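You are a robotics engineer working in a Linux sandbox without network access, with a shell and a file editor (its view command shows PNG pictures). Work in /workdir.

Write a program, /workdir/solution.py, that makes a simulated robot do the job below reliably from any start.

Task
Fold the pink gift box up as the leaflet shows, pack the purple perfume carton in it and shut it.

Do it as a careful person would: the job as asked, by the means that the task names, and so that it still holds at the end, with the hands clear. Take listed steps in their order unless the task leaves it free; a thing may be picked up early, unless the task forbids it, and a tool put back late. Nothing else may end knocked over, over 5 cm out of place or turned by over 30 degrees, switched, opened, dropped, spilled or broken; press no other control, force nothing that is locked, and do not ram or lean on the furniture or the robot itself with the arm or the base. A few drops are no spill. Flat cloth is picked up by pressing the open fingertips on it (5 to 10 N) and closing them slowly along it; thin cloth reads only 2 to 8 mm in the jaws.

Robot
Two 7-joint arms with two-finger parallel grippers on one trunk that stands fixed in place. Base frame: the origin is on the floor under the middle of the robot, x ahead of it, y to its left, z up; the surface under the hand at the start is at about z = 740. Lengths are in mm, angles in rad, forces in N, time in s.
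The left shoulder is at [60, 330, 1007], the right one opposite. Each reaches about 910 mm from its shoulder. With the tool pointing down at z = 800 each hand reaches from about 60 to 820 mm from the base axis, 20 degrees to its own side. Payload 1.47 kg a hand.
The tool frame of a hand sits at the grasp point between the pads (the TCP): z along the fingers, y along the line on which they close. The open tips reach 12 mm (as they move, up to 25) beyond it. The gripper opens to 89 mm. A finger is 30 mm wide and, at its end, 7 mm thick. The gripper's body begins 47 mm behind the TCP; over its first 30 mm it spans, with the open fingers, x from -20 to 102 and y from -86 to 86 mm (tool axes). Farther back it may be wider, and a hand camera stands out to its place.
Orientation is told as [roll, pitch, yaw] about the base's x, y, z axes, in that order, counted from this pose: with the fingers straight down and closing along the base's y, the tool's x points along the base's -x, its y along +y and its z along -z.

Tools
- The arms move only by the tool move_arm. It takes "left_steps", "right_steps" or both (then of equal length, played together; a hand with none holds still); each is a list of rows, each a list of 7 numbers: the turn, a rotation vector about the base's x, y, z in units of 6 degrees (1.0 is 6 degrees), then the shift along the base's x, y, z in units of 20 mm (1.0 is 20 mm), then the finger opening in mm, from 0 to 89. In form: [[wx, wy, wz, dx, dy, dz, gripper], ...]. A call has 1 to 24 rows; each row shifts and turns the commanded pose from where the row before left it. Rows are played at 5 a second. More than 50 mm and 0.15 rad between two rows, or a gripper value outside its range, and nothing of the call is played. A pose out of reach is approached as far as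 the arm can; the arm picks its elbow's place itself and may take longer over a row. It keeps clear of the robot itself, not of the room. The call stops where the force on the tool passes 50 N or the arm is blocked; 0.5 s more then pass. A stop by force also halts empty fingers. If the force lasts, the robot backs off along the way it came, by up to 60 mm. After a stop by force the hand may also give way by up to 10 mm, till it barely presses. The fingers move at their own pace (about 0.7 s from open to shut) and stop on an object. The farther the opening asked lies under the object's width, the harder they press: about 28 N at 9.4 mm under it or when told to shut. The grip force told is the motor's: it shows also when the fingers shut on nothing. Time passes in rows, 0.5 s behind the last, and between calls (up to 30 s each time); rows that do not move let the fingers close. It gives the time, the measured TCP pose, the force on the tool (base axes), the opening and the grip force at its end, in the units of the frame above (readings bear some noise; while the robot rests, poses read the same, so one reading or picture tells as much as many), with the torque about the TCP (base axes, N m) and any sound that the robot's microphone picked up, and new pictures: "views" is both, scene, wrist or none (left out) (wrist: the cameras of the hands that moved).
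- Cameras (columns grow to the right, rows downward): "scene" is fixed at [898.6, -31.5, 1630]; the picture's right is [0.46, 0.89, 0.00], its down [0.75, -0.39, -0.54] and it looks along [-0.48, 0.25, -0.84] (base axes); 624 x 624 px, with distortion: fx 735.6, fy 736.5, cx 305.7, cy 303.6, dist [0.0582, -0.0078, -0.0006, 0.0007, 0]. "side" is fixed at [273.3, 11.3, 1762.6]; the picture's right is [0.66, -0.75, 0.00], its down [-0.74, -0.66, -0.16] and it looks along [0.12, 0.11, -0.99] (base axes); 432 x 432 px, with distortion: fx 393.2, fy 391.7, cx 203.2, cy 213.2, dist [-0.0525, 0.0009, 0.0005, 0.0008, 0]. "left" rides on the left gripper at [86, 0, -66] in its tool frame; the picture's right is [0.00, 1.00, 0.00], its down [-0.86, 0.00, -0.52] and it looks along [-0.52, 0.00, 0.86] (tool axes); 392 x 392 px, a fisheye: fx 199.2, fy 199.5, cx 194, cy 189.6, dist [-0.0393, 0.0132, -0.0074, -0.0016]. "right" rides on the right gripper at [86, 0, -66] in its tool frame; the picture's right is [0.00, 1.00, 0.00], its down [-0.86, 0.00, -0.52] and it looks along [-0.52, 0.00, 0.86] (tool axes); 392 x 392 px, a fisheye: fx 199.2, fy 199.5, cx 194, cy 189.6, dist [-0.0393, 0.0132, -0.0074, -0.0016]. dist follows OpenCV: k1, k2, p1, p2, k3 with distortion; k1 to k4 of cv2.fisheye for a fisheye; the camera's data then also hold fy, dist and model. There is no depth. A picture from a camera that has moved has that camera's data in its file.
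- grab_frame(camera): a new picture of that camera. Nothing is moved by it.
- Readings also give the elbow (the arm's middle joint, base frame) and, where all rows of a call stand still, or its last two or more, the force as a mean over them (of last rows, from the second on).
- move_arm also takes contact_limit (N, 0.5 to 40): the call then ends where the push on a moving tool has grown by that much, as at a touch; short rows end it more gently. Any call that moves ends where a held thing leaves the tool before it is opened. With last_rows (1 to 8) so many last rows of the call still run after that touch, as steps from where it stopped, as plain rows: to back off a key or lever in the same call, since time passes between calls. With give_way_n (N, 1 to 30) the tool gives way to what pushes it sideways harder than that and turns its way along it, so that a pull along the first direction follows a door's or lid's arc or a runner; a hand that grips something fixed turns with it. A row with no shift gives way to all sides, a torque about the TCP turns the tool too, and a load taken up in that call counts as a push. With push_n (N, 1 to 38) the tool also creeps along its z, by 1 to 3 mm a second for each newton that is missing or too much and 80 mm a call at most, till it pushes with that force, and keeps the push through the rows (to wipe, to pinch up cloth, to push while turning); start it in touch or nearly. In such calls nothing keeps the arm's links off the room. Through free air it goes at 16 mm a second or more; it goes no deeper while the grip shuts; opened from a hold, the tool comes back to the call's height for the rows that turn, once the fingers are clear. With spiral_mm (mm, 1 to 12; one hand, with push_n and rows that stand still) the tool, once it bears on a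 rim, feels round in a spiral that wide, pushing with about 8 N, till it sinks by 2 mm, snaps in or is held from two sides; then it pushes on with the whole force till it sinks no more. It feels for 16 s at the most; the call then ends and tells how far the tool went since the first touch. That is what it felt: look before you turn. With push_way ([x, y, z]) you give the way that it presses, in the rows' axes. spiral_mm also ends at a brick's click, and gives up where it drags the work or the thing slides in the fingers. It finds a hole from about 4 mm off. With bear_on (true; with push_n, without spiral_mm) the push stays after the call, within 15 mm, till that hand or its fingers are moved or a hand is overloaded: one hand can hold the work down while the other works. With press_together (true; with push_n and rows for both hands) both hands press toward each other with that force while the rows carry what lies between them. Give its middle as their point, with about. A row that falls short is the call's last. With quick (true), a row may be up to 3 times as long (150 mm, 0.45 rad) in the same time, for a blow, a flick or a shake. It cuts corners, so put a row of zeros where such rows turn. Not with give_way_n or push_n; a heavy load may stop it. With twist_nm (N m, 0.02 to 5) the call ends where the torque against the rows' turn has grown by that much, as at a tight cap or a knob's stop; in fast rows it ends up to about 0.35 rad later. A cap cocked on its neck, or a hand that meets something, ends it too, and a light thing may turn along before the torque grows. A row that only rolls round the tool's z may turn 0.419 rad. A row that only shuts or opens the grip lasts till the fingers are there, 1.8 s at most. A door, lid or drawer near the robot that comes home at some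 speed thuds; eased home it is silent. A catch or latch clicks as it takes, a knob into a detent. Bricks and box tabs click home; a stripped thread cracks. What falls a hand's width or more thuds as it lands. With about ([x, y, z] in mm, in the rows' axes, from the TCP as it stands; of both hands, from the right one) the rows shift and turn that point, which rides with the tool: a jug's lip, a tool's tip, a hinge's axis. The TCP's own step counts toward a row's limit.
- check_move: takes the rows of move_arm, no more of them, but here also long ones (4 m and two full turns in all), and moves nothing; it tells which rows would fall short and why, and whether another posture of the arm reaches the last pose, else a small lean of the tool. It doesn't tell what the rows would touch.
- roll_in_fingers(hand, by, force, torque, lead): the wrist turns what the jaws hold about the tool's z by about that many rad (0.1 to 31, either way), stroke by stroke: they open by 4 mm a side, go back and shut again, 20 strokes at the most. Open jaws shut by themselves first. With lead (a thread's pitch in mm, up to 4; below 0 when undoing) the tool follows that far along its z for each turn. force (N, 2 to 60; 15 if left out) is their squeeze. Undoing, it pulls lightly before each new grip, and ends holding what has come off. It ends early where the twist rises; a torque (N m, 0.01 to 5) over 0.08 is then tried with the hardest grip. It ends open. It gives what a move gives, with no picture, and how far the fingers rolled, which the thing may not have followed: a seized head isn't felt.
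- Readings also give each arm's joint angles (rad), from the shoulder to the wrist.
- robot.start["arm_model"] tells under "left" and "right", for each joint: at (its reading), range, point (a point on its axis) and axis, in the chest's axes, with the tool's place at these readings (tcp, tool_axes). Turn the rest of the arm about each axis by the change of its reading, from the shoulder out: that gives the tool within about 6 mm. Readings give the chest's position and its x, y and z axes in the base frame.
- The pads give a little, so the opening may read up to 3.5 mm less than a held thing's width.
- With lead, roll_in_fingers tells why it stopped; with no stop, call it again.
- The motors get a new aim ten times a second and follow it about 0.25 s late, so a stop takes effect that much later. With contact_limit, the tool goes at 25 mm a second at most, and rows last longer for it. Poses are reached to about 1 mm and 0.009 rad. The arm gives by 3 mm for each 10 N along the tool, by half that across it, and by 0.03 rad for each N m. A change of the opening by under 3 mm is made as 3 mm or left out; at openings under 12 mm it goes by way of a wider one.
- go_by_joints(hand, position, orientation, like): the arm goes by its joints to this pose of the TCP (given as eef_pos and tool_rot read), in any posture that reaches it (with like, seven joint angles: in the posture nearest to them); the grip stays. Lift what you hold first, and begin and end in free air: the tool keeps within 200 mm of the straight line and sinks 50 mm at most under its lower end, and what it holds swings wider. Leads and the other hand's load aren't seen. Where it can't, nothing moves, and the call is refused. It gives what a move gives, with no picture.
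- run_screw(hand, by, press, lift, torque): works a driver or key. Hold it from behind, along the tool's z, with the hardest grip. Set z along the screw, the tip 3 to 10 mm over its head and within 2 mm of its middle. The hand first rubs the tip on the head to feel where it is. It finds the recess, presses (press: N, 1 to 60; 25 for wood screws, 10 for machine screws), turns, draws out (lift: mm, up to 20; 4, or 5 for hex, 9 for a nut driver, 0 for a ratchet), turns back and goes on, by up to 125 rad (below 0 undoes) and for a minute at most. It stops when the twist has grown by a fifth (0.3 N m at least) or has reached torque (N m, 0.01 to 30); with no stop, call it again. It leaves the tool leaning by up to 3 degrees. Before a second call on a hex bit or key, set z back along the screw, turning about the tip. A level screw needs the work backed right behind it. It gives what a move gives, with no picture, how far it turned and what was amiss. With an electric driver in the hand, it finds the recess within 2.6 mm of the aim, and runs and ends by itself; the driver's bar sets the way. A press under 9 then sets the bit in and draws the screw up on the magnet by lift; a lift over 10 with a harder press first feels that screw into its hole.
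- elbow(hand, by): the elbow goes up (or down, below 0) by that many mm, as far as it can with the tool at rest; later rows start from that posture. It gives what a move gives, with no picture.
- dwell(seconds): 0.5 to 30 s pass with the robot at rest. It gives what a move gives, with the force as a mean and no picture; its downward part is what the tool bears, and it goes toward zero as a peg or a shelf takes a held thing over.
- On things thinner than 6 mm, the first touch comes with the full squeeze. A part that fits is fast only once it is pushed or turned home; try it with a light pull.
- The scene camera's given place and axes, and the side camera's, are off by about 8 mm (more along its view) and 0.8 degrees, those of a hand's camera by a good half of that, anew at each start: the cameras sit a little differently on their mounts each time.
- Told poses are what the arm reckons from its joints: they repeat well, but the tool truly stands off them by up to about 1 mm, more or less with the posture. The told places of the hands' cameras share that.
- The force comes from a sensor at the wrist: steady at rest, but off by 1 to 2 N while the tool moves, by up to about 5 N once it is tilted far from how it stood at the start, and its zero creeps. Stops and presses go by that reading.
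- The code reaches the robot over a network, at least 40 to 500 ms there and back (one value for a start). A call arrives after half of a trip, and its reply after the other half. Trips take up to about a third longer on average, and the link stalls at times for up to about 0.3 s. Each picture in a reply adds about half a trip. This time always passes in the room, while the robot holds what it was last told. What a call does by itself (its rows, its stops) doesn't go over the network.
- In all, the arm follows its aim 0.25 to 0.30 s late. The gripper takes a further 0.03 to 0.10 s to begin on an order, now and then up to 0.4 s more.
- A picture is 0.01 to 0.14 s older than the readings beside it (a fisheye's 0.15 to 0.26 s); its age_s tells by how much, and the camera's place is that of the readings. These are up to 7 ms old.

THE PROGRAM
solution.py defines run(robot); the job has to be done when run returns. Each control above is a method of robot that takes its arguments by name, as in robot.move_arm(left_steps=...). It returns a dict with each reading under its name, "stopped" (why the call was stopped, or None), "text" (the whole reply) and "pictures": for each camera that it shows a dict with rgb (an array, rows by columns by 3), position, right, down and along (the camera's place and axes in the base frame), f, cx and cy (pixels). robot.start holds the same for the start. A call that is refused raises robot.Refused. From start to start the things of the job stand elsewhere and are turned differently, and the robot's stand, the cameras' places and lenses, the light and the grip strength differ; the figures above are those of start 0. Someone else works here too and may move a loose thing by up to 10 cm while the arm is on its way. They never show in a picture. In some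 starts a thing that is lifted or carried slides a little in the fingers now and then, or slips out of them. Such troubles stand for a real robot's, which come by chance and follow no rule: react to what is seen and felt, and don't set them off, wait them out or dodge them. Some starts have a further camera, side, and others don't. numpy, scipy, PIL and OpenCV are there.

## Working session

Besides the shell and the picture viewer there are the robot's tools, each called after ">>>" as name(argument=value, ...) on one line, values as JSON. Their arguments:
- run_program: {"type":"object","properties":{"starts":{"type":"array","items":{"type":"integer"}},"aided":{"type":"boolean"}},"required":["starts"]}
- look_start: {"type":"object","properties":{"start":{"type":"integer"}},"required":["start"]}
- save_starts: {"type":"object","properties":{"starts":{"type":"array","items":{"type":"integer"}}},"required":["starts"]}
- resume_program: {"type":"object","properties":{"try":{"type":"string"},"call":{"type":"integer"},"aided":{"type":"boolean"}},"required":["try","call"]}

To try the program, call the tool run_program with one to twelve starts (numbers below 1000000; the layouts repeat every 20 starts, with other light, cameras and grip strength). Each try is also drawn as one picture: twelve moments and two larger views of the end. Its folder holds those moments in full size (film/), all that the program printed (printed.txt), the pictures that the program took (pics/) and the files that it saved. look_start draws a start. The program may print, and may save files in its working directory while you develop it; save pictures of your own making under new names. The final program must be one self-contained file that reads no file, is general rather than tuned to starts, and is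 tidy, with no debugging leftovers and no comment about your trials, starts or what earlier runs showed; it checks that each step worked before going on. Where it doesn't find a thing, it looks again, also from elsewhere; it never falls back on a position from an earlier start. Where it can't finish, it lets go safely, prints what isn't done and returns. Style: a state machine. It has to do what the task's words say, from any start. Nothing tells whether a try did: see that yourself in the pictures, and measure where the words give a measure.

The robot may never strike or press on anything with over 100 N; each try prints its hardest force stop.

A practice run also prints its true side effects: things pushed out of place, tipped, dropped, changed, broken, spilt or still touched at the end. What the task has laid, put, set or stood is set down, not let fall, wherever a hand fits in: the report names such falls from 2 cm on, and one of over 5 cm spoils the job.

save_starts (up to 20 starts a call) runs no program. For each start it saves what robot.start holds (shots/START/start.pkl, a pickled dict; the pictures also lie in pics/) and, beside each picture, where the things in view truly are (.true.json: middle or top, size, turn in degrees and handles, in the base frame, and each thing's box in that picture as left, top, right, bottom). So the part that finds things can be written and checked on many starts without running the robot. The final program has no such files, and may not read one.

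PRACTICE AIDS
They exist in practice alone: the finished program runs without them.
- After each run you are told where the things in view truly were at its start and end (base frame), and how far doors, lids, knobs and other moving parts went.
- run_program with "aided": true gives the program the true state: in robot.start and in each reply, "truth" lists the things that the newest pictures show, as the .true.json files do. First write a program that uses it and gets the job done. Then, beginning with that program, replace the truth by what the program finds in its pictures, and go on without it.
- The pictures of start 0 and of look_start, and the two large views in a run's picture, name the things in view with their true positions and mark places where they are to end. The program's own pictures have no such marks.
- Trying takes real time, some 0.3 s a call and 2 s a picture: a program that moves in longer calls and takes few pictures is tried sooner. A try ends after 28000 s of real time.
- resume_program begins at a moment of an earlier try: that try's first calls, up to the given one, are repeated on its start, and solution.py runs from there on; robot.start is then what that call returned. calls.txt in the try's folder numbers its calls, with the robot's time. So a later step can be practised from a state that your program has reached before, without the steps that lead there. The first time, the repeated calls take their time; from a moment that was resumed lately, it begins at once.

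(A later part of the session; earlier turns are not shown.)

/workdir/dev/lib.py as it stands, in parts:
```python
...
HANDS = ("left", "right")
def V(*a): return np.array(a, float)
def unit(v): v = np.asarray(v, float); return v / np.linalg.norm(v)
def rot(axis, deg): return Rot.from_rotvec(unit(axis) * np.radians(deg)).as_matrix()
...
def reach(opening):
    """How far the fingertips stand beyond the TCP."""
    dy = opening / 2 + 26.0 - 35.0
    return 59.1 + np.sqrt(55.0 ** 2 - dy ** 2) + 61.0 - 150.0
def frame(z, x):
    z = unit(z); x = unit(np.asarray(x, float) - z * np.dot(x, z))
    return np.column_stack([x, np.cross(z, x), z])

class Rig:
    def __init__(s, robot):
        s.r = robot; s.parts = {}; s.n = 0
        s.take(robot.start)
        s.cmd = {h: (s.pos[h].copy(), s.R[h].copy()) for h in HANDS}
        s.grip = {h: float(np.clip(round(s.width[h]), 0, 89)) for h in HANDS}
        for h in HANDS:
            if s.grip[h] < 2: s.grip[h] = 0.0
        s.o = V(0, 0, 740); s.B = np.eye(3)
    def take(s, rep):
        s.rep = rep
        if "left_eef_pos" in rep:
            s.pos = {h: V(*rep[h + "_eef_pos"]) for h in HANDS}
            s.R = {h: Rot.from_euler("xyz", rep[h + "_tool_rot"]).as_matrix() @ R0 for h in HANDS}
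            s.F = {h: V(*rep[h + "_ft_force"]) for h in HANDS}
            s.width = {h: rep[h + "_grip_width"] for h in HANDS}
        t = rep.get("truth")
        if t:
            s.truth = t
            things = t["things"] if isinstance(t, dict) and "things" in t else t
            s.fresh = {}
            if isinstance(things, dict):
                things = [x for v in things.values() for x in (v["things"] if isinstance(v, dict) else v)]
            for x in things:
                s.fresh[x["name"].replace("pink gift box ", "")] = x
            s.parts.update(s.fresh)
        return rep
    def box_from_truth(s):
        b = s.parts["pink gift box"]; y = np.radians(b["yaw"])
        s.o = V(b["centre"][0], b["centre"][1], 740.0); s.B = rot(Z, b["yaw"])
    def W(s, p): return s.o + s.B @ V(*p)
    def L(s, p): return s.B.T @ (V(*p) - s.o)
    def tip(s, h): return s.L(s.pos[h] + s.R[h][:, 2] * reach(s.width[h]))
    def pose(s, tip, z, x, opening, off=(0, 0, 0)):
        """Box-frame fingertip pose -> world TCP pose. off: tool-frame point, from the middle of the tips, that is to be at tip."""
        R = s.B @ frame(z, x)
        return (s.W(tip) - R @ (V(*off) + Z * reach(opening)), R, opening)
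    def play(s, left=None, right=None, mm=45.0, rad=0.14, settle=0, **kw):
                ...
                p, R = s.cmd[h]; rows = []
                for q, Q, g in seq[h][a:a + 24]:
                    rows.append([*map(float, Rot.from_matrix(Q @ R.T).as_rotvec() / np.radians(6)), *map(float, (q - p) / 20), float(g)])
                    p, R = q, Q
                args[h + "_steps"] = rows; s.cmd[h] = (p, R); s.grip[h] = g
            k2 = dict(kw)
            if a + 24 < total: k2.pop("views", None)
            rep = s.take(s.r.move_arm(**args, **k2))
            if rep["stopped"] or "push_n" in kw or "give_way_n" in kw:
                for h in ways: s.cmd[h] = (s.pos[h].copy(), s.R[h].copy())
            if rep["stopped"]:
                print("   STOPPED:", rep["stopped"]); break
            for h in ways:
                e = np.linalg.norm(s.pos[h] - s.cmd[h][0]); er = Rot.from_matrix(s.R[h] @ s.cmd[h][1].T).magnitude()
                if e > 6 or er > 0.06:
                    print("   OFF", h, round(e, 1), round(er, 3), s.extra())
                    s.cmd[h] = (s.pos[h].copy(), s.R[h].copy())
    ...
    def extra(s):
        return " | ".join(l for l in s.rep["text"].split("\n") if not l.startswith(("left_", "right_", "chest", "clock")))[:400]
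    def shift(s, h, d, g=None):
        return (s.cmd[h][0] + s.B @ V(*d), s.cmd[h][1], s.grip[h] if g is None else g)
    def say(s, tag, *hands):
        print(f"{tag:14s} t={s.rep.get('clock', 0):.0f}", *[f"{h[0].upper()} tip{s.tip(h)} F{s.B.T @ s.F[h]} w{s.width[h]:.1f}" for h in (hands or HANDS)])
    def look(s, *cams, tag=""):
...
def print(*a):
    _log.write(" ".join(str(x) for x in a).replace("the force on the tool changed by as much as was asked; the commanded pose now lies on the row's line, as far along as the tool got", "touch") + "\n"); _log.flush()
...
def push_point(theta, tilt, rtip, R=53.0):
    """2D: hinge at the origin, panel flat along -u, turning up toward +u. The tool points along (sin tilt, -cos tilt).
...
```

```bash
cd /workdir; cat dev/e4.py; cat dev/mk.sh; cat dev/lg; ls start0 start0/pics; cat runs/014_start7/log.txt | head -80
```

```text
def run(robot):
    g = Rig(robot)
    g.box_from_truth()
    D = V(0, 0, -1)
    zl = rot(X, -15) @ rot(Y, -35) @ D
    g.go("left", g.pose((-10, 0, 120), zl, (0, 1, 0), 0))
    def P(theta, tilt, rtip):
        u, w = push_point(theta, tilt, rtip)
        return g.pose((35, -54 + u, 1.5 + w), rot(X, tilt) @ D, (1, 0, 0), 0)
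    g.go("right", g.pose((35, -170, 100), rot(X, 45) @ D, (1, 0, 0), 0))
    g.play(left=g.pose((-10, 0, 10), zl, (0, 1, 0), 0), right=g.pose((35, -140, -12), rot(X, 45) @ D, (1, 0, 0), 0), settle=1); g.say("near")
    g.bear("left", 30, push_way=[0, 0, -1]); g.say("press", "left")
    g.play(right=P(-4, 45, 48), views="both")
    def ang(): return g.fresh.get("front wall", {}).get("now")
    for a in (10, 20, 30, 45, 0, 60, 20, 75, 90, 40, 105, 55, 120, 70, 135, 80, 60):
        last = getattr(g, "last", 0); g.last = a
        g.play(right=[P(b, 45, 48 - min(max(b, 0), 30) / 5) for b in np.linspace(last, a, 2 + int(abs(a - last) / 10))[1:]], settle=2, views="wrist")
        F = g.B.T @ g.F["right"]; th = np.radians(ang() or a)
        print(a, ang(), "tip", g.tip("right"), "F", F, "tang", round(-F[1] * np.sin(th) - F[2] * np.cos(th), 2), g.fresh["pink gift box"]["tilt"], g.L(g.fresh["pink gift box"]["centre"]), g.fresh["pink gift box"]["yaw"])
    for i in range(3): g.take(robot.dwell(seconds=25)); g.look("right")
    g.look("scene")
#!/bin/bash
cat /workdir/dev/lib.py "$@" > /workdir/solution.py
python3 -m py_compile /workdir/solution.py
#!/bin/bash
d=$(ls -d /workdir/runs/*/ | tail -1); echo $d; cat $d/log.txt
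start0:
pics

start0/pics:
000_left.json
000_left.png
000_right.json
000_right.png
000_scene.json
000_scene.png
000_side.json
000_side.png
near           t=12 L tip[-10.3  -0.4  10.4] F[0.1 0.  0.3] w0.0 R tip[  35.5 -140.2  -12.7] F[ 0.9  1.  -0.1] w0.0
press          t=15 L tip[-10.7  -0.6   5.8] F[ -1.1 -11.4  29. ] w0.0
10 11.1 tip [  36.1 -103.6   -9.6] F [ 2.2 -1.  -3.2] tang 3.33 0 [-0.1  1.   1. ] -96.0
20 20.5 tip [  36.1 -101.4   -1.2] F [ 2.5 -0.7 -4.6] tang 4.57 0 [-0.2  2.   1. ] -96.0
30 30.7 tip [ 35.7 -98.4   8.9] F [ 0.2 -0.4 -4. ] tang 3.63 0 [-0.2  2.   1. ] -96.0
45 44.6 tip [ 35.9 -92.9  21.7] F [ 0.8 -0.4 -4.1] tang 3.21 0 [-0.2  2.   1. ] -96.0
0 20.5 tip [  35.7 -102.5  -19.2] F [ 0.7  0.5 -0.2] tang 0.02 0 [-0.2  2.   1. ] -96.0
60 52.6 tip [ 35.6 -84.1  32.2] F [ 1.8 -0.7 -2.8] tang 2.27 0 [-0.3  3.   1. ] -95.0
20 11.7 tip [  35.  -103.9    1.4] F [ 1.7 -2.6  2. ] tang -1.42 0 [-0.3  3.   1. ] -95.0
75 64.8 tip [ 35.4 -74.6  39. ] F [ 0.7 -3.1 -1.3] tang 3.4 0 [0.6 4.1 1. ] -95.0
90 81.9 tip [ 35.  -61.3  43.5] F [ 1.2 -3.4  0. ] tang 3.36 0 [0.6 4.1 1. ] -95.0
40 34.1 tip [ 36.  -95.3  18.9] F [ 1.3 -1.3  1.2] tang -0.28 0 [0.6 4.1 1. ] -95.0
105 97.3 tip [ 35.4 -48.4  43.4] F [ 2.  -3.  -0.3] tang 2.94 0 [0.6 4.1 1. ] -95.0
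55 49.8 tip [ 36.2 -87.   29.9] F [ 0.8  0.7 -0.1] tang -0.46 0 [0.6 4.1 1. ] -95.0
120 112.9 tip [ 35.1 -36.5  40.1] F [ 0.8 -2.5  2.1] tang 3.15 0 [0.6 4.1 1. ] -95.0
70 64.1 tip [ 36.1 -75.5  38.1] F [ 0.9  0.6 -0.2] tang -0.45 0 [0.6 4.1 1. ] -95.0
135 129.1 tip [ 35.1 -25.7  34. ] F [ 1.4 -1.7  2.6] tang 2.93 0 [0.6 4.1 1. ] -95.0
80 74.4 tip [ 35.7 -67.3  40.8] F [ 1.4  0.3 -0.1] tang -0.31 0 [0.6 4.1 1. ] -95.0
60 67.5 tip [ 35.  -82.9  33.2] F [ 1.   1.  -0.2] tang -0.86 0 [0.6 4.1 1. ] -95.0
  >  FW=68 box (array([0.6, 4.1, 1. ]), -95.0, 0)
  >  FW=68 box (array([0.6, 4.1, 1. ]), -95.0, 0)
  >  FW=68 box (array([0.5, 5.1, 1. ]), -95.0, 0)
  >  FW=68 box (array([0.5, 5.1, 1. ]), -95.0, 0)
```

```bash
cd /workdir; cat dev/e5.py; ls *.png *.jpg 2>/dev/null; ls /tmp/*.png /tmp/*.jpg 2>/dev/null; ls runs/013_start3 runs/014_start7; cat shots/7/pics/*scene*.true.json | head -c 5000
```

```text
def run(robot):
    import pickle
    g = Rig(robot); g.box_from_truth(); out = []
    def view(eye, at, up):
        along = unit(V(*at) - V(*eye)); down = -unit(V(*up) - along * np.dot(up, along)); right = np.cross(down, along)
        C = np.column_stack([right, down, along]); Ct = np.column_stack([(0, 1, 0), unit((-0.86, 0, -0.52)), unit((-0.52, 0, 0.86))])
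        R = C @ Ct.T
        return (V(*eye) - R @ V(86, 0, -66), R, 89)
    def shot(h):
        g.take(robot.grab_frame(camera=h)); out.append((h, g.rep["pictures"][h], g.pos[h], g.R[h]))
    c = g.W((0, 60, 0))
    park = {h: (V(350, s * 380, 1000), R0, 89) for h, s in (("left", 1), ("right", -1))}
    for h, other, s in (("right", "left", -1), ("left", "right", 1)):
        g.go(other, park[other])
        for up, hgt, d in (((-1, 0, 0), 280, (-40, 0)), ((0, -s, 0), 280, (0, -s * 40)), ((1, 0, 0), 280, (40, 0))):
            g.go(h, view(c + V(*d, hgt), c - V(*d, 0), up)); g.play(**{h: g.shift(h, (0, 0, 0))}); shot(h)
        if h == "right":
            for p in ((110, -50), (110, 70), (100, 180), (0, -60)):
                g.go(h, view(g.W((*p, 150)), g.W((*p, 0)), (-1, 0, 0))); g.play(**{h: g.shift(h, (0, 0, 0))}); shot(h)
    pickle.dump(out, open("views.pkl", "wb"))
runs/013_start3:
calls.txt
film
film.png
log.txt
pics
printed.txt
solution.py
views.pkl

runs/014_start7:
calls.txt
film
film.png
log.txt
pics
printed.txt
solution.py
{"time_s": 0.0, "things": [{"name": "pink gift box", "centre": [462.0, 150.0, 741.0], "size": [186.0, 108.0, 3.0], "yaw": -96.0, "tilt": 0, "foot_top_z": [740.0, 743.0], "box": [332, 335, 463, 442]}, {"name": "purple perfume carton", "centre": [602.0, -80.0, 758.0], "size": [120.0, 52.0, 36.0], "yaw": -132.0, "tilt": 0, "foot_top_z": [740.0, 776.0], "box": [349, 242, 420, 286]}, {"name": "pink gift box inside", "top": [466.0, 149.0, 743.0], "size": [142.0, 81.0], "yaw": -96.0}, {"name": "pink gift box right inner wall", "centre": [444.0, -28.0, 741.0], "handles": [[442.0, -46.0, 741.0]], "moves": "turns", "axis": [-0.99, 0.1, 0.0], "pivot": [446.0, -2.0, 741.0], "now": 0.0, "shut_open": [90.0, 0.0], "box": [424, 300, 494, 343]}, {"name":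 "pink gift box right wall top", "centre": [447.0, 1.0, 741.0], "moves": "turns", "axis": [-0.99, 0.1, 0.0], "pivot": [447.0, 4.0, 741.0], "now": 0.0, "shut_open": [90.0, 0.0], "box": [422, 316, 480, 345]}, {"name": "pink gift box right outer wall", "centre": [450.0, 31.0, 741.0], "moves": "turns", "axis": [-0.99, 0.1, 0.0], "pivot": [453.0, 57.0, 741.0], "now": -0.0, "shut_open": [90.0, 0.0], "box": [403, 317, 481, 366]}, {"name": "pink gift box right back ear", "centre": [529.0, 29.0, 741.0], "handles": [[523.0, 11.0, 741.0]], "moves": "turns", "axis": [-0.99, 0.1, 0.0], "pivot": [534.0, 52.0, 741.0], "now": 0.0, "shut_open": [90.0, 0.0], "box": [375, 310, 415, 335]}, {"name": "pink gift box right front ear", "centre": [372.0, 45.0, 741.0], "handles": [[374.0, 26.0, 741.0]], "moves": "turns", "axis": [-0.99, 0.1, 0.0], "pivot": [372.0, 69.0, 741.0], "now": -0.0, "shut_open": [90.0, 0.0], "box": [463, 350, 498, 382]}, {"name": "pink gift box right lid wing", "centre": [611.0, 33.0, 741.0], "handles": [[621.0, 15.0, 741.0]], "moves": "turns", "axis": [-0.99, 0.1, 0.0], "pivot": [611.0, 52.0, 741.0], "now": 0.0, "shut_open": [90.0, 0.0], "box": [322, 290, 372, 324]}, {"name": "pink gift box left front ear", "centre": [395.0, 271.0, 741.0], "handles": [[401.0, 289.0, 741.0]], "moves": "turns", "axis": [0.99, -0.1, 0.0], "pivot": [391.0, 248.0, 741.0], "now": -0.0, "shut_open": [90.0, 0.0], "box": [380, 441, 428, 477]}, {"name": "pink gift box front wall", "centre": [382.0, 158.0, 741.0], "moves": "turns", "axis": [0.1, 0.99, 0.0], "pivot": [408.0, 155.0, 741.0], "now": -0.0, "shut_open": [90.0, 0.0], "box": [397, 366, 494, 460]}, {"name": "pink gift box left outer wall", "centre": [475.0, 269.0, 741.0], "moves": "turns", "axis": [0.99, -0.1, 0.0], "pivot": [472.0, 243.0, 741.0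], "now": -0.0, "shut_open": [90.0, 0.0], "box": [309, 405, 395, 468]}, {"name": "pink gift box back wall", "centre": [542.0, 142.0, 741.0], "moves": "turns", "axis": [-0.1, -0.99, 0.0], "pivot": [516.0, 144.0, 741.0], "now": -0.0, "shut_open": [90.0, 0.0], "box": [304, 322, 401, 405]}, {"name": "pink gift box left wall top", "centre": [478.0, 299.0, 741.0], "moves": "turns", "axis": [0.99, -0.1, 0.0], "pivot": [477.0, 295.0, 741.0], "now": 0.0, "shut_open": [90.0, 0.0], "box": [309, 429, 372, 468]}, {"name": "pink gift box left inner wall", "centre": [481.0, 328.0, 741.0], "handles": [[483.0, 346.0, 741.0]], "moves": "turns", "axis": [0.99, -0.1, 0.0], "pivot": [478.0, 302.0, 741.0], "now": 0.0, "shut_open": [90.0, 0.0], "box": [288, 432, 369, 493]}, {"name": "pink gift box left back ear", "centre": [553.0, 255.0, 741.0], "handles": [[551.0, 273.0, 741.0]], "moves": "turns", "axis": [0.99, -0.1, 0.0], "pivot": [552.0, 231.0, 741.0], "now": 0.0, "shut_open": [90.0, 0.0], "box": [294, 388, 332, 423]}]}
```

View /workdir/start0/pics/000_scene.png

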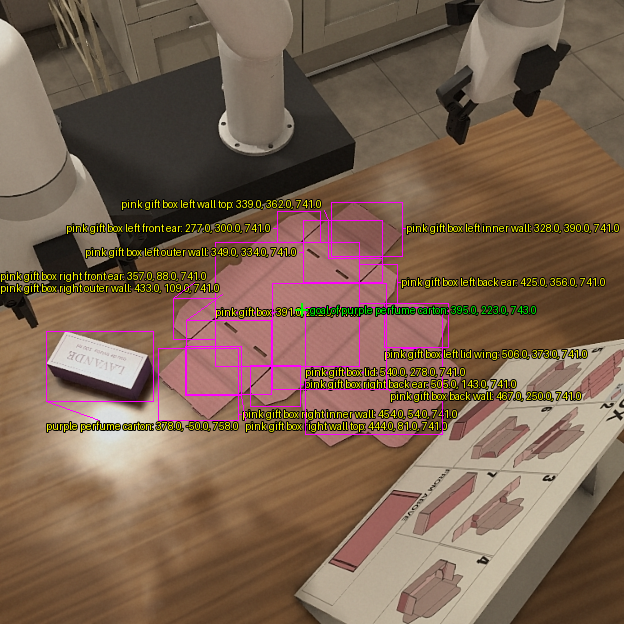

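```bash
cd /workdir
cat > dev/e6.py <<'E'

def run(robot):
    g = Rig(robot)
    g.box_from_truth()
    D = V(0, 0, -1)
    zl = rot(Y, -25) @ D
    g.go("left", g.pose((-10, 0, 120), zl, (0, -1, 0), 0))
    op = 80
    def P(x, z, t): return g.pose((x, 0, z), rot(Y, t) @ D, (0, -1, 0), op, off=(0, -op / 2, 0))
    def pad(): return g.L(g.pos["right"] + g.R["right"] @ V(0, -g.width["right"] / 2, reach(g.width["right"])))
    def tell(tag):
        g.take(robot.grab_frame(camera="right"))
        print(tag, "pad", pad(), "F", g.B.T @ g.F["right"], [g.fresh.get("right " + n, {}).get("now") for n in ("outer wall", "wall top", "inner wall")], g.L(g.parts["pink gift box"]["centre"]), g.parts["pink gift box"]["yaw"])
    g.go("right", P(215, 100, 10))
    g.play(left=g.pose((-10, 0, 10), zl, (0, -1, 0), 0), right=P(215, 10, 10), settle=1); g.say("near")
    g.bear("left", 30, push_way=[0, 0, -1]); g.say("press", "left")
    way = [float(v) for v in g.B @ V(-1, 0, 0)]
    for t, n in ((10, 4), (25, 4), (25, 4)):
        g.play(right=P(212, 10, t), settle=1)
        g.play(right=[g.shift("right", (0, 0, 0))] * 12, push_n=2, push_way=[0, 0, -1]); tell(f"table {t}")
        g.play(right=g.shift("right", (0, 0, 0.6)), settle=1)
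        g.play(right=[g.shift("right", (0, 0, 0))] * 10, push_n=n, push_way=way); tell("edge")
        for i in range(4):
            g.play(right=g.shift("right", (0, 0, 5)), mm=1, push_n=n, push_way=way); tell("up")
        g.play(right=g.shift("right", (20, 0, 0)), settle=1); tell("off")
E
dev/mk.sh dev/e6.py
```

```text
(no output)
```

>>> run_program(starts=[3], aided=true)

```text
start 3: the program ran to its end; ended at 68 s after 54 calls; force stops 0; side effects: gift box is still touched; picture: runs/015_start3/film.png
truly, at the start (base frame, mm): pink gift box middle [475.0, 142.0, 741.0], turned -97.0 degrees; purple perfume carton middle [557.0, -112.0, 758.0], turned 21.0 degrees; pink gift box inside top [479.0, 142.0, 743.0], turned -97.0 degrees; pink gift box right inner wall middle [452.0, -36.0, 741.0], turned to 0.0 degrees (shut 90.0, open 0.0); pink gift box right wall top middle [456.0, -7.0, 741.0], turned to 0.0 degrees (shut 90.0, open 0.0); pink gift box right back ear middle [539.0, 19.0, 741.0], turned to 0.0 degrees (shut 90.0, open 0.0); pink gift box right outer wall middle [460.0, 23.0, 741.0], turned to -0.0 degrees (shut 90.0, open 0.0); pink gift box right lid wing middle [622.0, 21.0, 741.0], turned to 0.0 degrees (shut 90.0, open 0.0); pink gift box right front ear middle [382.0, 40.0, 741.0], turned to -0.0 degrees (shut 90.0, open 0.0); pink gift box left front ear middle [411.0, 265.0, 741.0], turned to -0.0 degrees (shut 90.0, open 0.0); pink gift box front wall middle [396.0, 152.0, 741.0], turned to 0.0 degrees (shut 90.0, open 0.0); pink gift box left outer wall middle [491.0, 261.0, 741.0], turned to -0.0 degrees (shut 90.0, open 0.0); pink gift box back wall middle [555.0, 132.0, 741.0], turned to -0.0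 degrees (shut 90.0, open 0.0); pink gift box left wall top middle [494.0, 291.0, 741.0], turned to 0.0 degrees (shut 90.0, open 0.0); pink gift box left inner wall middle [498.0, 320.0, 741.0], turned to 0.0 degrees (shut 90.0, open 0.0); pink gift box lid middle [633.0, 122.0, 741.0], turned to -0.0 degrees (shut 90.0, open 0.0)
truly, at the end (base frame, mm): pink gift box middle [478.0, 141.0, 741.0], turned -97.0 degrees; purple perfume carton middle [557.0, -112.0, 758.0], turned 21.0 degrees; pink gift box inside top [482.0, 141.0, 743.0], turned -97.0 degrees; pink gift box right inner wall middle [455.0, -36.0, 742.0], turned to 0.7 degrees (shut 90.0, open 0.0); pink gift box right wall top middle [458.0, -7.0, 742.0], turned to 0.5 degrees (shut 90.0, open 0.0); pink gift box front wall middle [398.0, 152.0, 742.0], turned to 0.0 degrees (shut 90.0, open 0.0); pink gift box right outer wall middle [462.0, 22.0, 741.0], turned to 0.0 degrees (shut 90.0, open 0.0); pink gift box back wall middle [558.0, 131.0, 742.0], turned to 0.0 degrees (shut 90.0, open 0.0); pink gift box left outer wall middle [493.0, 260.0, 742.0], turned to 0.0 degrees (shut 90.0, open 0.0); pink gift box right front ear middle [385.0, 39.0, 742.0], turned to 0.0 degrees (shut 90.0, open 0.0); pink gift box right back ear middle [542.0, 19.0, 742.0], turned to 0.0 degrees (shut 90.0, open 0.0); pink gift box left front ear middle [414.0, 264.0, 742.0], turned to 0.0 degrees (shut 90.0, open 0.0); pink gift box left back ear middle [571.0, 244.0, 742.0], turned to 0.0 degrees (shut 90.0, open 0.0); pink gift box left wall top middle [497.0, 290.0, 742.0], turned to -0.0 degrees (shut 90.0, open 0.0); pink gift box left inner wall middle [501.0, 319.0, 742.0], turned to -0.0 degrees (shut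 90.0, open 0.0); pink gift box lid middle [636.0, 121.0, 742.0], turned to -0.0 degrees (shut 90.0, open 0.0)
truly, parts that move: pink gift box right inner wall turns from 90 (shut) to 0 (open) degrees: 0 at the start, 0 to 4.4 on the way, 0.7 at the end; pink gift box right wall top turns from 90 (shut) to 0 (open) degrees: 0 at the start, 0 to 4.8 on the way, 0.5 at the end; pink gift box right back ear turns from 90 (shut) to 0 (open) degrees: 0 at the start, 0 to 0 on the way, 0 at the end; pink gift box right outer wall turns from 90 (shut) to 0 (open) degrees: -0 at the start, -0 to 6.2 on the way, 0 at the end; pink gift box right lid wing turns from 90 (shut) to 0 (open) degrees: 0 at the start, 0 to 0 on the way, 0 at the end; pink gift box right front ear turns from 90 (shut) to 0 (open) degrees: -0 at the start, -0 to -0 on the way, 0 at the end; pink gift box left front ear turns from 90 (shut) to 0 (open) degrees: -0 at the start, -0 to -0 on the way, 0 at the end; pink gift box front wall turns from 90 (shut) to 0 (open) degrees: 0 at the start, 0 to 0 on the way, 0 at the end
```

```bash
cd /workdir; dev/lg
```

```text
/workdir/runs/015_start3/
near           t=16 L tip[-10.   -1.3  10.3] F[-0.7  1.  -0.4] w0.0 R tip[175.8  -0.5  16.9] F[0.6 0.2 0. ] w80.0
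press          t=19 L tip[-9.9 -0.3  3. ] F[ -3.6 -11.3  29.5] w0.0
table 10 pad [212.4  -0.8   1. ] F [ 0.5 -0.3  1.6] [0.0, -0.0, -0.0] [-0.2  2.   1. ] -97.0
edge pad [203.8  -0.6   1.1] F [ 4.  -0.5  0.2] [0.0, -0.0, -0.0] [-0.2  2.   1. ] -97.0
up pad [203.8  -0.6   4.9] F [3.4 0.1 0.2] [1.4, 0.9, 0.7] [-0.2  2.   1. ] -97.0
up pad [203.3  -0.5  10.2] F [ 3.5 -0.3 -0.2] [2.7, 2.3, 2.1] [-0.2  2.   1. ] -97.0
up pad [202.5  -0.6  15.5] F [4.  0.2 0.1] [4.1, 3.7, 3.4] [-0.2  2.   1. ] -97.0
up pad [201.5  -0.4  19.9] F [3.4 0.7 0. ] [5.5, 4.8, 4.4] [-0.2  2.   1. ] -97.0
off pad [219.6  -0.6  20.7] F [0.1 0.  0. ] [-0.0, 0.6, 0.7] [-0.2  2.   1. ] -97.0
table 25 pad [211.4   0.1   1.3] F [-0.2  0.1  1.7] [-0.0, 0.6, 0.7] [0.7 2.1 1. ] -97.0
edge pad [205.   -0.2   2.1] F [ 1.9 -0.5  2.5] [-0.0, 0.6, 0.7] [0.7 2.1 1. ] -97.0
up pad [203.3  -0.6   5.8] F [ 3.  -0.  -0.1] [1.8, 0.9, 0.7] [0.7 2.1 1. ] -97.0
up pad [202.8  -0.3  11.6] F [ 4.2  0.6 -0.2] [3.1, 2.6, 2.3] [0.7 2.1 1. ] -97.0
up pad [202.1  -0.1  16.2] F [3.6 0.  0. ] [4.5, 3.7, 3.3] [0.7 2.1 1. ] -97.0
up pad [201.3  -0.3  21. ] F [ 2.8 -0.1  0. ] [6.2, 4.6, 4.1] [0.7 2.1 1. ] -97.0
off pad [219.4   0.4  21.5] F [0.2 0.2 0.1] [-0.0, 0.5, 0.7] [0.7 2.1 1. ] -97.0
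table 25 pad [210.4  -0.    2.1] F [ 1.1 -0.7  2.1] [-0.0, 0.5, 0.7] [0.7 2.1 1. ] -97.0
edge pad [204.7  -0.3   2.3] F [ 1.7 -0.5  2.2] [-0.0, 0.5, 0.7] [0.6 3.1 1. ] -97.0
up pad [203.4  -0.2   6.4] F [ 3.2 -0.  -0.4] [1.9, 1.0, 0.8] [0.6 3.1 1. ] -97.0
up pad [203.1  -0.3  11.9] F [ 3.4 -0.5 -0.3] [3.2, 2.5, 2.2] [0.6 3.1 1. ] -97.0
up pad [202.3  -0.3  16.2] F [ 3.1  0.3 -0.2] [4.6, 3.5, 3.2] [0.6 3.1 1. ] -97.0
up pad [201.2  -0.1  21.5] F [3.4 0.5 0. ] [6.1, 4.7, 4.2] [0.6 3.1 1. ] -97.0
off pad [219.9   0.2  21.1] F [ 0.1 -0.2  0.2] [0.0, 0.5, 0.7] [0.6 3.1 1. ] -97.0
```

```bash
cd /workdir
cat > dev/m.py <<'E'

D = V(0, 0, -1)
def lean(x=0, y=0):
    """Tool direction with the wrist leaning toward +x / +y by these degrees."""
    return unit(V(-np.tan(np.radians(x)), -np.tan(np.radians(y)), -1))
def sd(a): return np.sin(np.radians(a))
def cd(a): return np.cos(np.radians(a))
SIDE = {"left": -1, "right": 1}
OTHER = {"left": "right", "right": "left"}
def locate(g, tag=""):
    g.look("scene", "left", "right", tag=tag); g.box_from_truth()
def tell(g, h, tag, *names):
    g.take(g.r.grab_frame(camera=h))
    print(f"{tag:10s}", g.tip(h), "F", g.B.T @ g.F[h], "w", g.width[h], [g.fresh.get(n, {}).get("now") for n in names])
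def rest(g, h):
    return g.pose((SIDE[h] * 220, -60, 200), D, (0, -1, 0), 0)
def away(g, h, d=(0, 0, 120)):
    g.play(**{h: g.shift(h, d)}); g.go(h, rest(g, h))
def hold(g, h, at, z, x, n=22):
    R = frame(z, x); low = min((R @ V(a, b, 0))[2] for a in (-15, 15) for b in (-4.5, 4.5))
    p = V(at[0], at[1], 3 - low)
    g.go(h, g.pose(p - z * 130, z, x, 0))
    g.play(**{h: g.pose(p + Z * 25, z, x, 0)})
    g.play(**{h: g.pose(p + Z * 3, z, x, 0)}, mm=8, settle=1)
    g.bear(h, n, push_way=[0, 0, -1]); g.say("hold", h)
def unhold(g, h):
    g.cmd[h] = (g.pos[h].copy(), g.R[h].copy())
    g.play(**{h: [g.shift(h, (0, 0, 12)), g.shift(h, Z * 12 - g.B.T @ g.R[h][:, 2] * 130)]}); g.go(h, rest(g, h))
def pad_pose(g, p, out, tilt, cam, op):
    z = -Z * cd(tilt) - out * sd(tilt); R = frame(z, cam)
    return g.pose(p, z, cam, op, off=(0, np.sign(R[:, 1] @ out) * op / 2, 0))
def peel(g, h, hinge, out, radius, angles, force, cam, op=40, tilt=10):
    hinge = V(*hinge); out = V(*out)
    P = lambda r, z: pad_pose(g, hinge + out * r + Z * (z - 1.5), out, tilt, cam, op)
    g.go(h, P(radius + 9, 90)); g.play(**{h: P(radius + 9, 8)}); g.play(**{h: P(radius + 9, 1.3)}, mm=4, settle=1)
    g.play(**{h: [g.shift(h, (0, 0, 0))] * 10}, push_n=force, push_way=[float(v) for v in g.B @ -out]); g.say("edge", h)
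    e = lambda a: out * cd(a) + Z * sd(a)
    for a, b in zip((0, *angles), angles):
        way = [g.shift(h, radius * (e(t) - e(a))) for t in np.linspace(a, b, 11)[1:]]
        g.play(**{h: way}, push_n=force, push_way=[float(v) for v in g.B @ -e((a + b) / 2)])
        tell(g, h, f"peel {b}", "front wall", "back wall", "lid", h + " outer wall", h + " wall top", h + " inner wall")
def crease_back(g):
    hold(g, "left", (25, 74), lean(-30, 10), (0, -1, 0))
    peel(g, "right", (30, 54, 1.5), (0, -1, 0), 161.3, (8, 22, 40), 4.5, (1, 0, 0))
    g.play(right=g.shift("right", (0, -60, -45)), mm=10); away(g, "right", (0, -20, 80))
    unhold(g, "left")
def back_wall(g, top=140):
    hold(g, "right", (30, -30), lean(30, -40), (1, 0, 0))
    locate(g, "held")
    z = lean(-55, 0); x = (0, -1, 0)
    def P(a, r=115, gap=17): return g.pose((-110, 54 + r * cd(a) + gap * sd(a), 1.5 + r * sd(a) - gap * cd(a)), z, x, 0)
    g.go("left", g.pose((-190, 170, 120), z, x, 0))
    g.play(left=[g.pose((-150, 170, 9), z, x, 0), g.pose((-110, 170, 9), z, x, 0)])
    last = 14
    for a in (40, 70, 100, 120, top):
        g.play(left=[P(t) for t in np.linspace(last, a, 5)[1:]], settle=1); last = a
        tell(g, "left", f"back {a}", "back wall", "lid", "left lid wing")
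    g.play(left=[P(t) for t in np.linspace(top, 55, 8)[1:]])
    g.play(left=g.shift("left", (-90, 0, 30))); g.go("left", rest(g, "left"))
    unhold(g, "right")
def front_wall(g, top=150):
    hold(g, "left", (0, 12), lean(-35, 12), (0, -1, 0), 28)
    peel(g, "right", (30, -54, 1.5), (0, -1, 0), 53.3, (12, 30, 50), 8, (1, 0, 0))
    g.play(right=g.shift("right", (0, -45, 0)), mm=15); tell(g, "right", "free", "front wall")
    z = lean(0, -40)
    def P(theta, r=42):
        u, w = push_point(theta, 40, r); return g.pose((35, -54 + u, 1.5 + w), z, (1, 0, 0), 0)
    g.play(right=g.pose((35, -130, 30), z, (1, 0, 0), 0), settle=2)
    g.play(right=g.pose((35, -122, 9), z, (1, 0, 0), 0))
    last = 20
    for a in (60, 100, 130, top):
        g.play(right=[P(t) for t in np.linspace(last, a, 6)[1:]], settle=1); last = a
        tell(g, "right", f"front {a}", "front wall")
    g.play(right=g.shift("right", (0, -50, 70)), mm=20); g.go("right", rest(g, "right"))
    unhold(g, "left")
def ears(g, h, top=135):
    s = SIDE[h]; o = OTHER[h]
    hold(g, o, (-s * 10, 0), lean(-s * 25, 0), (0, -1, 0))
    z = lean(s * 40, 0); x = (0, -1, 0)
    for t in (-1, 1):
        def P(a, r=32, gap=14): return g.pose((s * (90 + r * cd(a) + gap * sd(a)), t * (54 - r * sd(a) + gap * cd(a)), 20), z, x, 0)
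        g.go(h, g.pose((s * 190, t * 100, 90), z, x, 0))
        g.play(**{h: [g.pose((s * 150, t * 100, 20), z, x, 0), g.pose((s * 122, t * 98, 20), z, x, 0)]})
        last = 0
        for a in (45, 90, top):
            g.play(**{h: [P(b) for b in np.linspace(last, a, 5)[1:]]}, settle=1); last = a
            tell(g, h, f"ear {a}", h + (" front ear" if t < 0 else " back ear"), "front wall" if t < 0 else "back wall")
        g.play(**{h: g.shift(h, (s * 80, -t * 10, 60))}, mm=20)
    g.go(h, rest(g, h)); unhold(g, o)
E
cat > dev/r1.py <<'E'
def run(robot):
    g = Rig(robot); g.box_from_truth()
    for h in HANDS: g.go(h, rest(g, h))
    crease_back(g); o, B = g.o, g.B; locate(g, "creased")
    back_wall(g); locate(g, "back")
    front_wall(g); locate(g, "front")
    ears(g, "right"); locate(g, "ears")
    ears(g, "left"); locate(g, "ears")
E
dev/mk.sh dev/m.py dev/r1.py
```

```text
(no output)
```

>>> run_program(starts=[3], aided=true)

```text
start 3: the program ran to its end; ended at 249 s after 150 calls; force stops 1, the hardest at 50 N; side effects: none; picture: runs/016_start3/film.png
truly, at the start (base frame, mm): pink gift box middle [475.0, 142.0, 741.0], turned -97.0 degrees; purple perfume carton middle [557.0, -112.0, 758.0], turned 21.0 degrees; pink gift box inside top [479.0, 142.0, 743.0], turned -97.0 degrees; pink gift box right inner wall middle [452.0, -36.0, 741.0], turned to 0.0 degrees (shut 90.0, open 0.0); pink gift box right wall top middle [456.0, -7.0, 741.0], turned to 0.0 degrees (shut 90.0, open 0.0); pink gift box right back ear middle [539.0, 19.0, 741.0], turned to 0.0 degrees (shut 90.0, open 0.0); pink gift box right outer wall middle [460.0, 23.0, 741.0], turned to -0.0 degrees (shut 90.0, open 0.0); pink gift box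 right lid wing middle [622.0, 21.0, 741.0], turned to 0.0 degrees (shut 90.0, open 0.0); pink gift box right front ear middle [382.0, 40.0, 741.0], turned to -0.0 degrees (shut 90.0, open 0.0); pink gift box left front ear middle [411.0, 265.0, 741.0], turned to -0.0 degrees (shut 90.0, open 0.0); pink gift box front wall middle [396.0, 152.0, 741.0], turned to 0.0 degrees (shut 90.0, open 0.0); pink gift box left outer wall middle [491.0, 261.0, 741.0], turned to -0.0 degrees (shut 90.0, open 0.0); pink gift box back wall middle [555.0, 132.0, 741.0], turned to -0.0 degrees (shut 90.0, open 0.0); pink gift box left wall top middle [494.0, 291.0, 741.0], turned to 0.0 degrees (shut 90.0, open 0.0); pink gift box left inner wall middle [498.0, 320.0, 741.0], turned to 0.0 degrees (shut 90.0, open 0.0); pink gift box lid middle [633.0, 122.0, 741.0], turned to -0.0 degrees (shut 90.0, open 0.0)
truly, at the end (base frame, mm): pink gift box middle [489.0, 139.0, 741.0], turned -99.0 degrees; purple perfume carton middle [557.0, -110.0, 758.0], turned 21.0 degrees; pink gift box inside top [493.0, 139.0, 743.0], turned -99.0 degrees; pink gift box left inner wall middle [515.0, 316.0, 742.0], turned to -0.0 degrees (shut 90.0, open 0.0); pink gift box right inner wall middle [462.0, -38.0, 742.0], turned to -0.0 degrees (shut 90.0, open 0.0); pink gift box left wall top middle [511.0, 288.0, 742.0], turned to -0.0 degrees (shut 90.0, open 0.0); pink gift box right wall top middle [466.0, -9.0, 742.0], turned to -0.0 degrees (shut 90.0, open 0.0); pink gift box left front ear middle [427.0, 263.0, 742.0], turned to 0.0 degrees (shut 90.0, open 0.0); pink gift box right front ear middle [394.0, 39.0, 742.0], turned to 0.0 degrees (shut 90.0, open 0.0); pink gift box left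 outer wall middle [506.0, 258.0, 742.0], turned to 0.1 degrees (shut 90.0, open 0.0); pink gift box right outer wall middle [471.0, 21.0, 742.0], turned to 0.2 degrees (shut 90.0, open 0.0); pink gift box left back ear middle [583.0, 240.0, 745.0], turned to 0.0 degrees (shut 90.0, open 0.0); pink gift box right back ear middle [550.0, 15.0, 745.0], turned to 0.1 degrees (shut 90.0, open 0.0); pink gift box front wall middle [409.0, 151.0, 742.0], turned to 0.0 degrees (shut 90.0, open 0.0); pink gift box left lid wing middle [661.0, 216.0, 757.0], turned to 2.7 degrees (shut 90.0, open 0.0); pink gift box right lid wing middle [631.0, 16.0, 756.0], turned to 0.1 degrees (shut 90.0, open 0.0)
truly, parts that move: pink gift box right inner wall turns from 90 (shut) to 0 (open) degrees: 0 at the start, 0 to 0 on the way, -0 at the end; pink gift box right wall top turns from 90 (shut) to 0 (open) degrees: 0 at the start, 0 to 0 on the way, -0 at the end; pink gift box right back ear turns from 90 (shut) to 0 (open) degrees: 0 at the start, 0 to 0.1 on the way, 0.1 at the end; pink gift box right outer wall turns from 90 (shut) to 0 (open) degrees: -0 at the start, -0 to 0.9 on the way, 0.2 at the end; pink gift box right lid wing turns from 90 (shut) to 0 (open) degrees: 0 at the start, 0 to 0.1 on the way, 0.1 at the end; pink gift box right front ear turns from 90 (shut) to 0 (open) degrees: -0 at the start, -0 to -0 on the way, 0 at the end; pink gift box left front ear turns from 90 (shut) to 0 (open) degrees: -0 at the start, -0 to -0 on the way, 0 at the end; pink gift box front wall turns from 90 (shut) to 0 (open) degrees: 0 at the start, 0 to 8 on the way, 0 at the end
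```

```bash
cd /workdir; dev/lg
```

```text
/workdir/runs/016_start3/
hold           t=23 L tip[23.3 73.5  4.9] F[-2.7 -8.4 22. ] w0.0
edge           t=36 R tip[ 29.2 -83.2   4. ] F[ 1.1 -3.7  0.5] w40.4
peel 8     [ 29.  -80.7  24.9] F [ 0.5 -4.1 -0.3] w 40.8 [2.1, 6.6, 0.1, 0.8, -0.0, None]
peel 22    [ 29.3 -70.5  63.1] F [ 1.2 -4.9 -0.6] w 40.8 [5.4, 19.1, 0.3, 0.8, -0.0, None]
peel 40    [ 29.2 -39.5 106.3] F [ 0.3 -0.3 -0.4] w 40.0 [0.5, 4.9, 0.5, 0.9, -0.0, None]
   OFF left 13.7 0.023 left joints allow a turn about the tool's z of: [6.283, -0.175]
  > creased FW=0 LOW=1 ROW=1 box (array([1.9, 1.2, 1. ]), -96.0, 0)
hold           t=70 R tip[ 29.9 -27.6   8.3] F[ 7.  -4.8 21.3] w0.0
  > held BW=6 FW=0 LOW=1 ROW=1 box (array([-1.1,  0.9,  1. ]), -96.0, 0)
   OFF left 6.5 0.013 left joints allow a turn about the tool's z of: [6.283, -0.698]
back 40    [-104.5  150.9   62.3] F [-0.6  1.2 -0.7] w 0.0 [7.4, 0.5, 2.7]
   OFF left 6.5 0.014 left joints allow a turn about the tool's z of: [6.283, -0.698]
back 70    [-103.9  106.5  103.3] F [-0.6  1.3 -1.1] w 0.0 [7.4, None, 2.7]
back 100   [-110.1   51.3  117.8] F [-0.8  1.4 -1. ] w 0.0 [7.4, None, 2.7]
back 120   [-110.2   11.3  109.6] F [-0.6  1.5 -0.8] w 0.0 [7.4, None, 2.7]
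back 140   [-109.8  -22.4   88.8] F [-0.7  1.3 -0.9] w 0.0 [7.4, 0.4, None]
   OFF right 12.5 0.019 right joints allow a turn about the tool's z of: [5.061, -1.047]
  > back FW=0 LLW=3 ROW=1 box (array([2.8, 2.3, 1. ]), -99.0, 0)
hold           t=104 L tip[-1.6 13.7  5.5] F[ -3.4 -10.3  27.8] w0.0
edge           t=118 R tip[ 31.4 -80.9   4.2] F[ 2.5 -6.1  1.7] w41.2
peel 12    [ 32.2 -77.9  11.9] F [ 2.  -8.1 -1.6] w 41.5 [8.0, 7.7, 0.1, 0.3, -0.0, None]
peel 30    [ 32.1 -44.9  22.1] F [-0.1 -0.  -0.3] w 40.0 [-0.0, 7.8, -0.0, 0.2, -0.0, -0.0]
peel 50    [31.4 -7.4 15.3] F [-0.2 -0.2 -0.1] w 40.0 [-0.0, 7.8, -0.0, 0.2, -0.0, -0.0]
free       [ 32.  -52.7  15. ] F [-0.1  0.1 -0.5] w 40.0 [-0.0]
front 60   [ 35.1 -83.7  32.3] F [ 0.2  0.  -0.1] w 0.0 [-0.0]
front 100  [ 35.2 -50.5  43.7] F [ 0.1 -0.1  0.1] w 0.0 [-0.0]
front 130  [ 35.2 -28.   34.5] F [-0.   0.1 -0.2] w 0.0 [-0.0]
front 150  [ 35.1 -18.6  24.5] F [ 0.1 -0.3  0.3] w 0.0 [-0.0]
   OFF left 16.2 0.023 left joints allow a turn about the tool's z of: [6.283, -0.524]
  > front LLW=3 box (array([0. , 6.1, 1. ]), -98.0, 0)
hold           t=164 L tip[-10.7   0.7   3.2] F[-2.4 -8.  22.3] w0.0
ear 45     [122.8 -42.   21.2] F [ 0.5  0.3 -0.2] w 0.0 [0.0, 0.0]
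ear 90     [104.4 -22.3  20.8] F [ 0.6  0.2 -0.4] w 0.0 [0.0, 0.0]
ear 135    [ 77.9 -22.2  21.6] F [ 0.5  0.2 -0.1] w 0.0 [0.0, 0.0]
   STOPPED: stopped in row 3 (right hand): the force on the tool passed its limit at 50 N (the readings are from after the stop); the commanded pose is now the measured one
ear 45     [122.7  41.5  19.7] F [0.3 0.2 0. ] w 0.0 [0.1, 7.8]
ear 90     [105.4  22.2  20. ] F [ 0.5 -0.  -0.5] w 0.0 [0.1, 7.8]
ear 135    [78.3 21.7 19.5] F [ 0.4 -0.2 -0.1] w 0.0 [0.1, 7.8]
  > ears LLW=3 box (array([0.9, 1.1, 2. ]), -98.0, 0)
hold           t=219 R tip[8.8 2.7 2.1] F[ 8.2 -4.5 22.7] w1.6
ear 45     [-122.6  -40.8   18.9] F [-0.3  0.9 -0.8] w 0.0 [0.0, 0.0]
ear 90     [-104.2  -21.4   18.7] F [-0.3  1.2 -0.5] w 0.0 [0.0, 0.0]
ear 135    [-77.7 -21.4  18.5] F [-0.1  1.3 -0.9] w 0.0 [0.0, 0.0]
ear 45     [-122.5   41.9   18.3] F [-0.4  1.2 -0.6] w 0.0 [0.0, 7.8]
ear 90     [-104.2   22.3   18. ] F [-0.3  1.3 -0.4] w 0.0 [0.0, 7.8]
ear 135    [-77.2  21.3  18.4] F [-0.3  1.1 -0.5] w 0.0 [0.0, 7.8]
   OFF right 15.1 0.02 right joints allow a turn about the tool's z of: [6.109, -0.175] | stops so far: 1, the hardest at 50 N
  > ears LLW=3 box (array([-3.4,  2.6,  1. ]), -99.0, 0)
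```

```bash
cd /workdir; python3 - <<'E'
import re
s=open('dev/lib.py').read()
old=s[s.index('            if rep["stopped"] or "push_n" in kw'):s.index('        return rep\n    def extra')]
new='''            last = a + 24 >= total or rep["stopped"]
            for h in ways:
                e = np.linalg.norm(s.pos[h] - s.cmd[h][0]); er = Rot.from_matrix(s.R[h] @ s.cmd[h][1].T).magnitude()
                if (e > 6 or er > 0.06) and "push_n" not in kw and not rep["stopped"] and h not in s.loose: print("   OFF", h, round(e, 1), round(er, 3), s.extra()[:150])
                if last: s.cmd[h] = (s.pos[h].copy(), s.R[h].copy())
                (s.loose.add if "push_n" in kw else s.loose.discard)(h)
            if rep["stopped"]:
                print("   STOPPED:", rep["stopped"][:110]); break
'''
s=s.replace(old,new).replace("s.r = robot; s.parts = {}; s.n = 0","s.r = robot; s.parts = {}; s.n = 0; s.loose = set()")
open('dev/lib.py','w').write(s)
s=open('dev/m.py').read()
old=s[s.index('    for a, b in zip((0, *angles), angles):'):s.index('def crease_back')]
new='''    top, rows = angles
    way = [g.shift(h, radius * (e(t) - e(0))) for t in np.linspace(0, top, rows + 1)[1:]]
    g.play(**{h: way}, push_n=force, push_way=[float(v) for v in g.B @ -e(top / 2)], views="wrist")
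    print("peeled", g.tip(h), g.B.T @ g.F[h], [g.fresh.get(n, {}).get("now") for n in ("front wall", "back wall", "lid", h + " outer wall", h + " wall top", h + " inner wall")])
'''
s=s.replace(old,new).replace("(8, 22, 40), 4.5","(38, 9), 5").replace("(12, 30, 50), 8","(40, 6), 9")
s+='''
def carton(g):
    c = g.parts["purple perfume carton"]; return V(c["centre"][0], c["centre"][1], 740), c["yaw"]
def down(at, z, yaw, op):
    """World pose: fingertips at height z over the table, camera toward this azimuth."""
    return (V(at[0], at[1], 740 + z + reach(op)), frame(D, (cd(yaw), sd(yaw), 0)), op)
def near(a, b, step=180): return b + (a - b + step / 2) % step - step / 2
def park_carton(g):
    at, yaw = carton(g); yaw = near(yaw, 140); h = "right"
    g.go(h, down(at, 140, yaw, 85)); g.play(right=down(at, 12, yaw, 85), mm=20, settle=1)
    p, R, _ = down(at, 12, yaw, 85); p = p + Z * (reach(50) - reach(85))
    g.play(right=(p, R, 60)); g.play(right=(p, R, 48), settle=3); print("grip", g.width[h], g.rep["right_grasp_force"])
    g.play(right=g.shift(h, (0, 0, 60)), mm=15, settle=3); print("weight", g.F[h])
    to = V(g.o[0] - 10, -265, 0)
    g.play(right=down(to, 72, 180, 48), mm=30); g.play(right=down(to, 17, 180, 48), mm=20)
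    g.play(right=down(to, 8, 180, 48), mm=3, contact_limit=4); g.say("set", h)
    g.play(right=g.shift(h, (0, 0, 0), 75), settle=2); g.play(right=g.shift(h, (0, 0, 120)))
    g.go(h, rest(g, h))
def square(g, to):
    h = "left"; yaw = np.degrees(np.arctan2(g.B[1, 0], g.B[0, 0])); at = g.W((0, 25, 0))
    g.go(h, down(at, 100, yaw - 90, 85)); g.play(left=down(at, 8, yaw - 90, 85), settle=1)
    g.play(left=[g.shift(h, (0, 0, 0))] * 6, push_n=10); g.say("press", h)
    p, R, _ = down(V(to[0] + 25, to[1]), 0, 180, 85); p[2] = g.pos[h][2]
    g.play(left=(p, R, 85), mm=10, rad=0.06, push_n=10); g.say("slid", h)
    away(g, h)
'''
open('dev/m.py','w').write(s)
E
cat > dev/r1.py <<'E'
def run(robot):
    g = Rig(robot); g.box_from_truth()
    for h in HANDS: g.go(h, rest(g, h))
    locate(g); park_carton(g); locate(g); print(carton(g))
    square(g, (470, 50)); locate(g); print(g.o, g.parts["pink gift box"]["yaw"])
    crease_back(g); o, B = g.o, g.B; locate(g, "creased")
    back_wall(g); locate(g, "back")
    front_wall(g); locate(g, "front")
    ears(g, "right"); locate(g, "ears")
    ears(g, "left"); locate(g, "ears")
E
dev/mk.sh dev/m.py dev/r1.py
```

```text
(no output)
```

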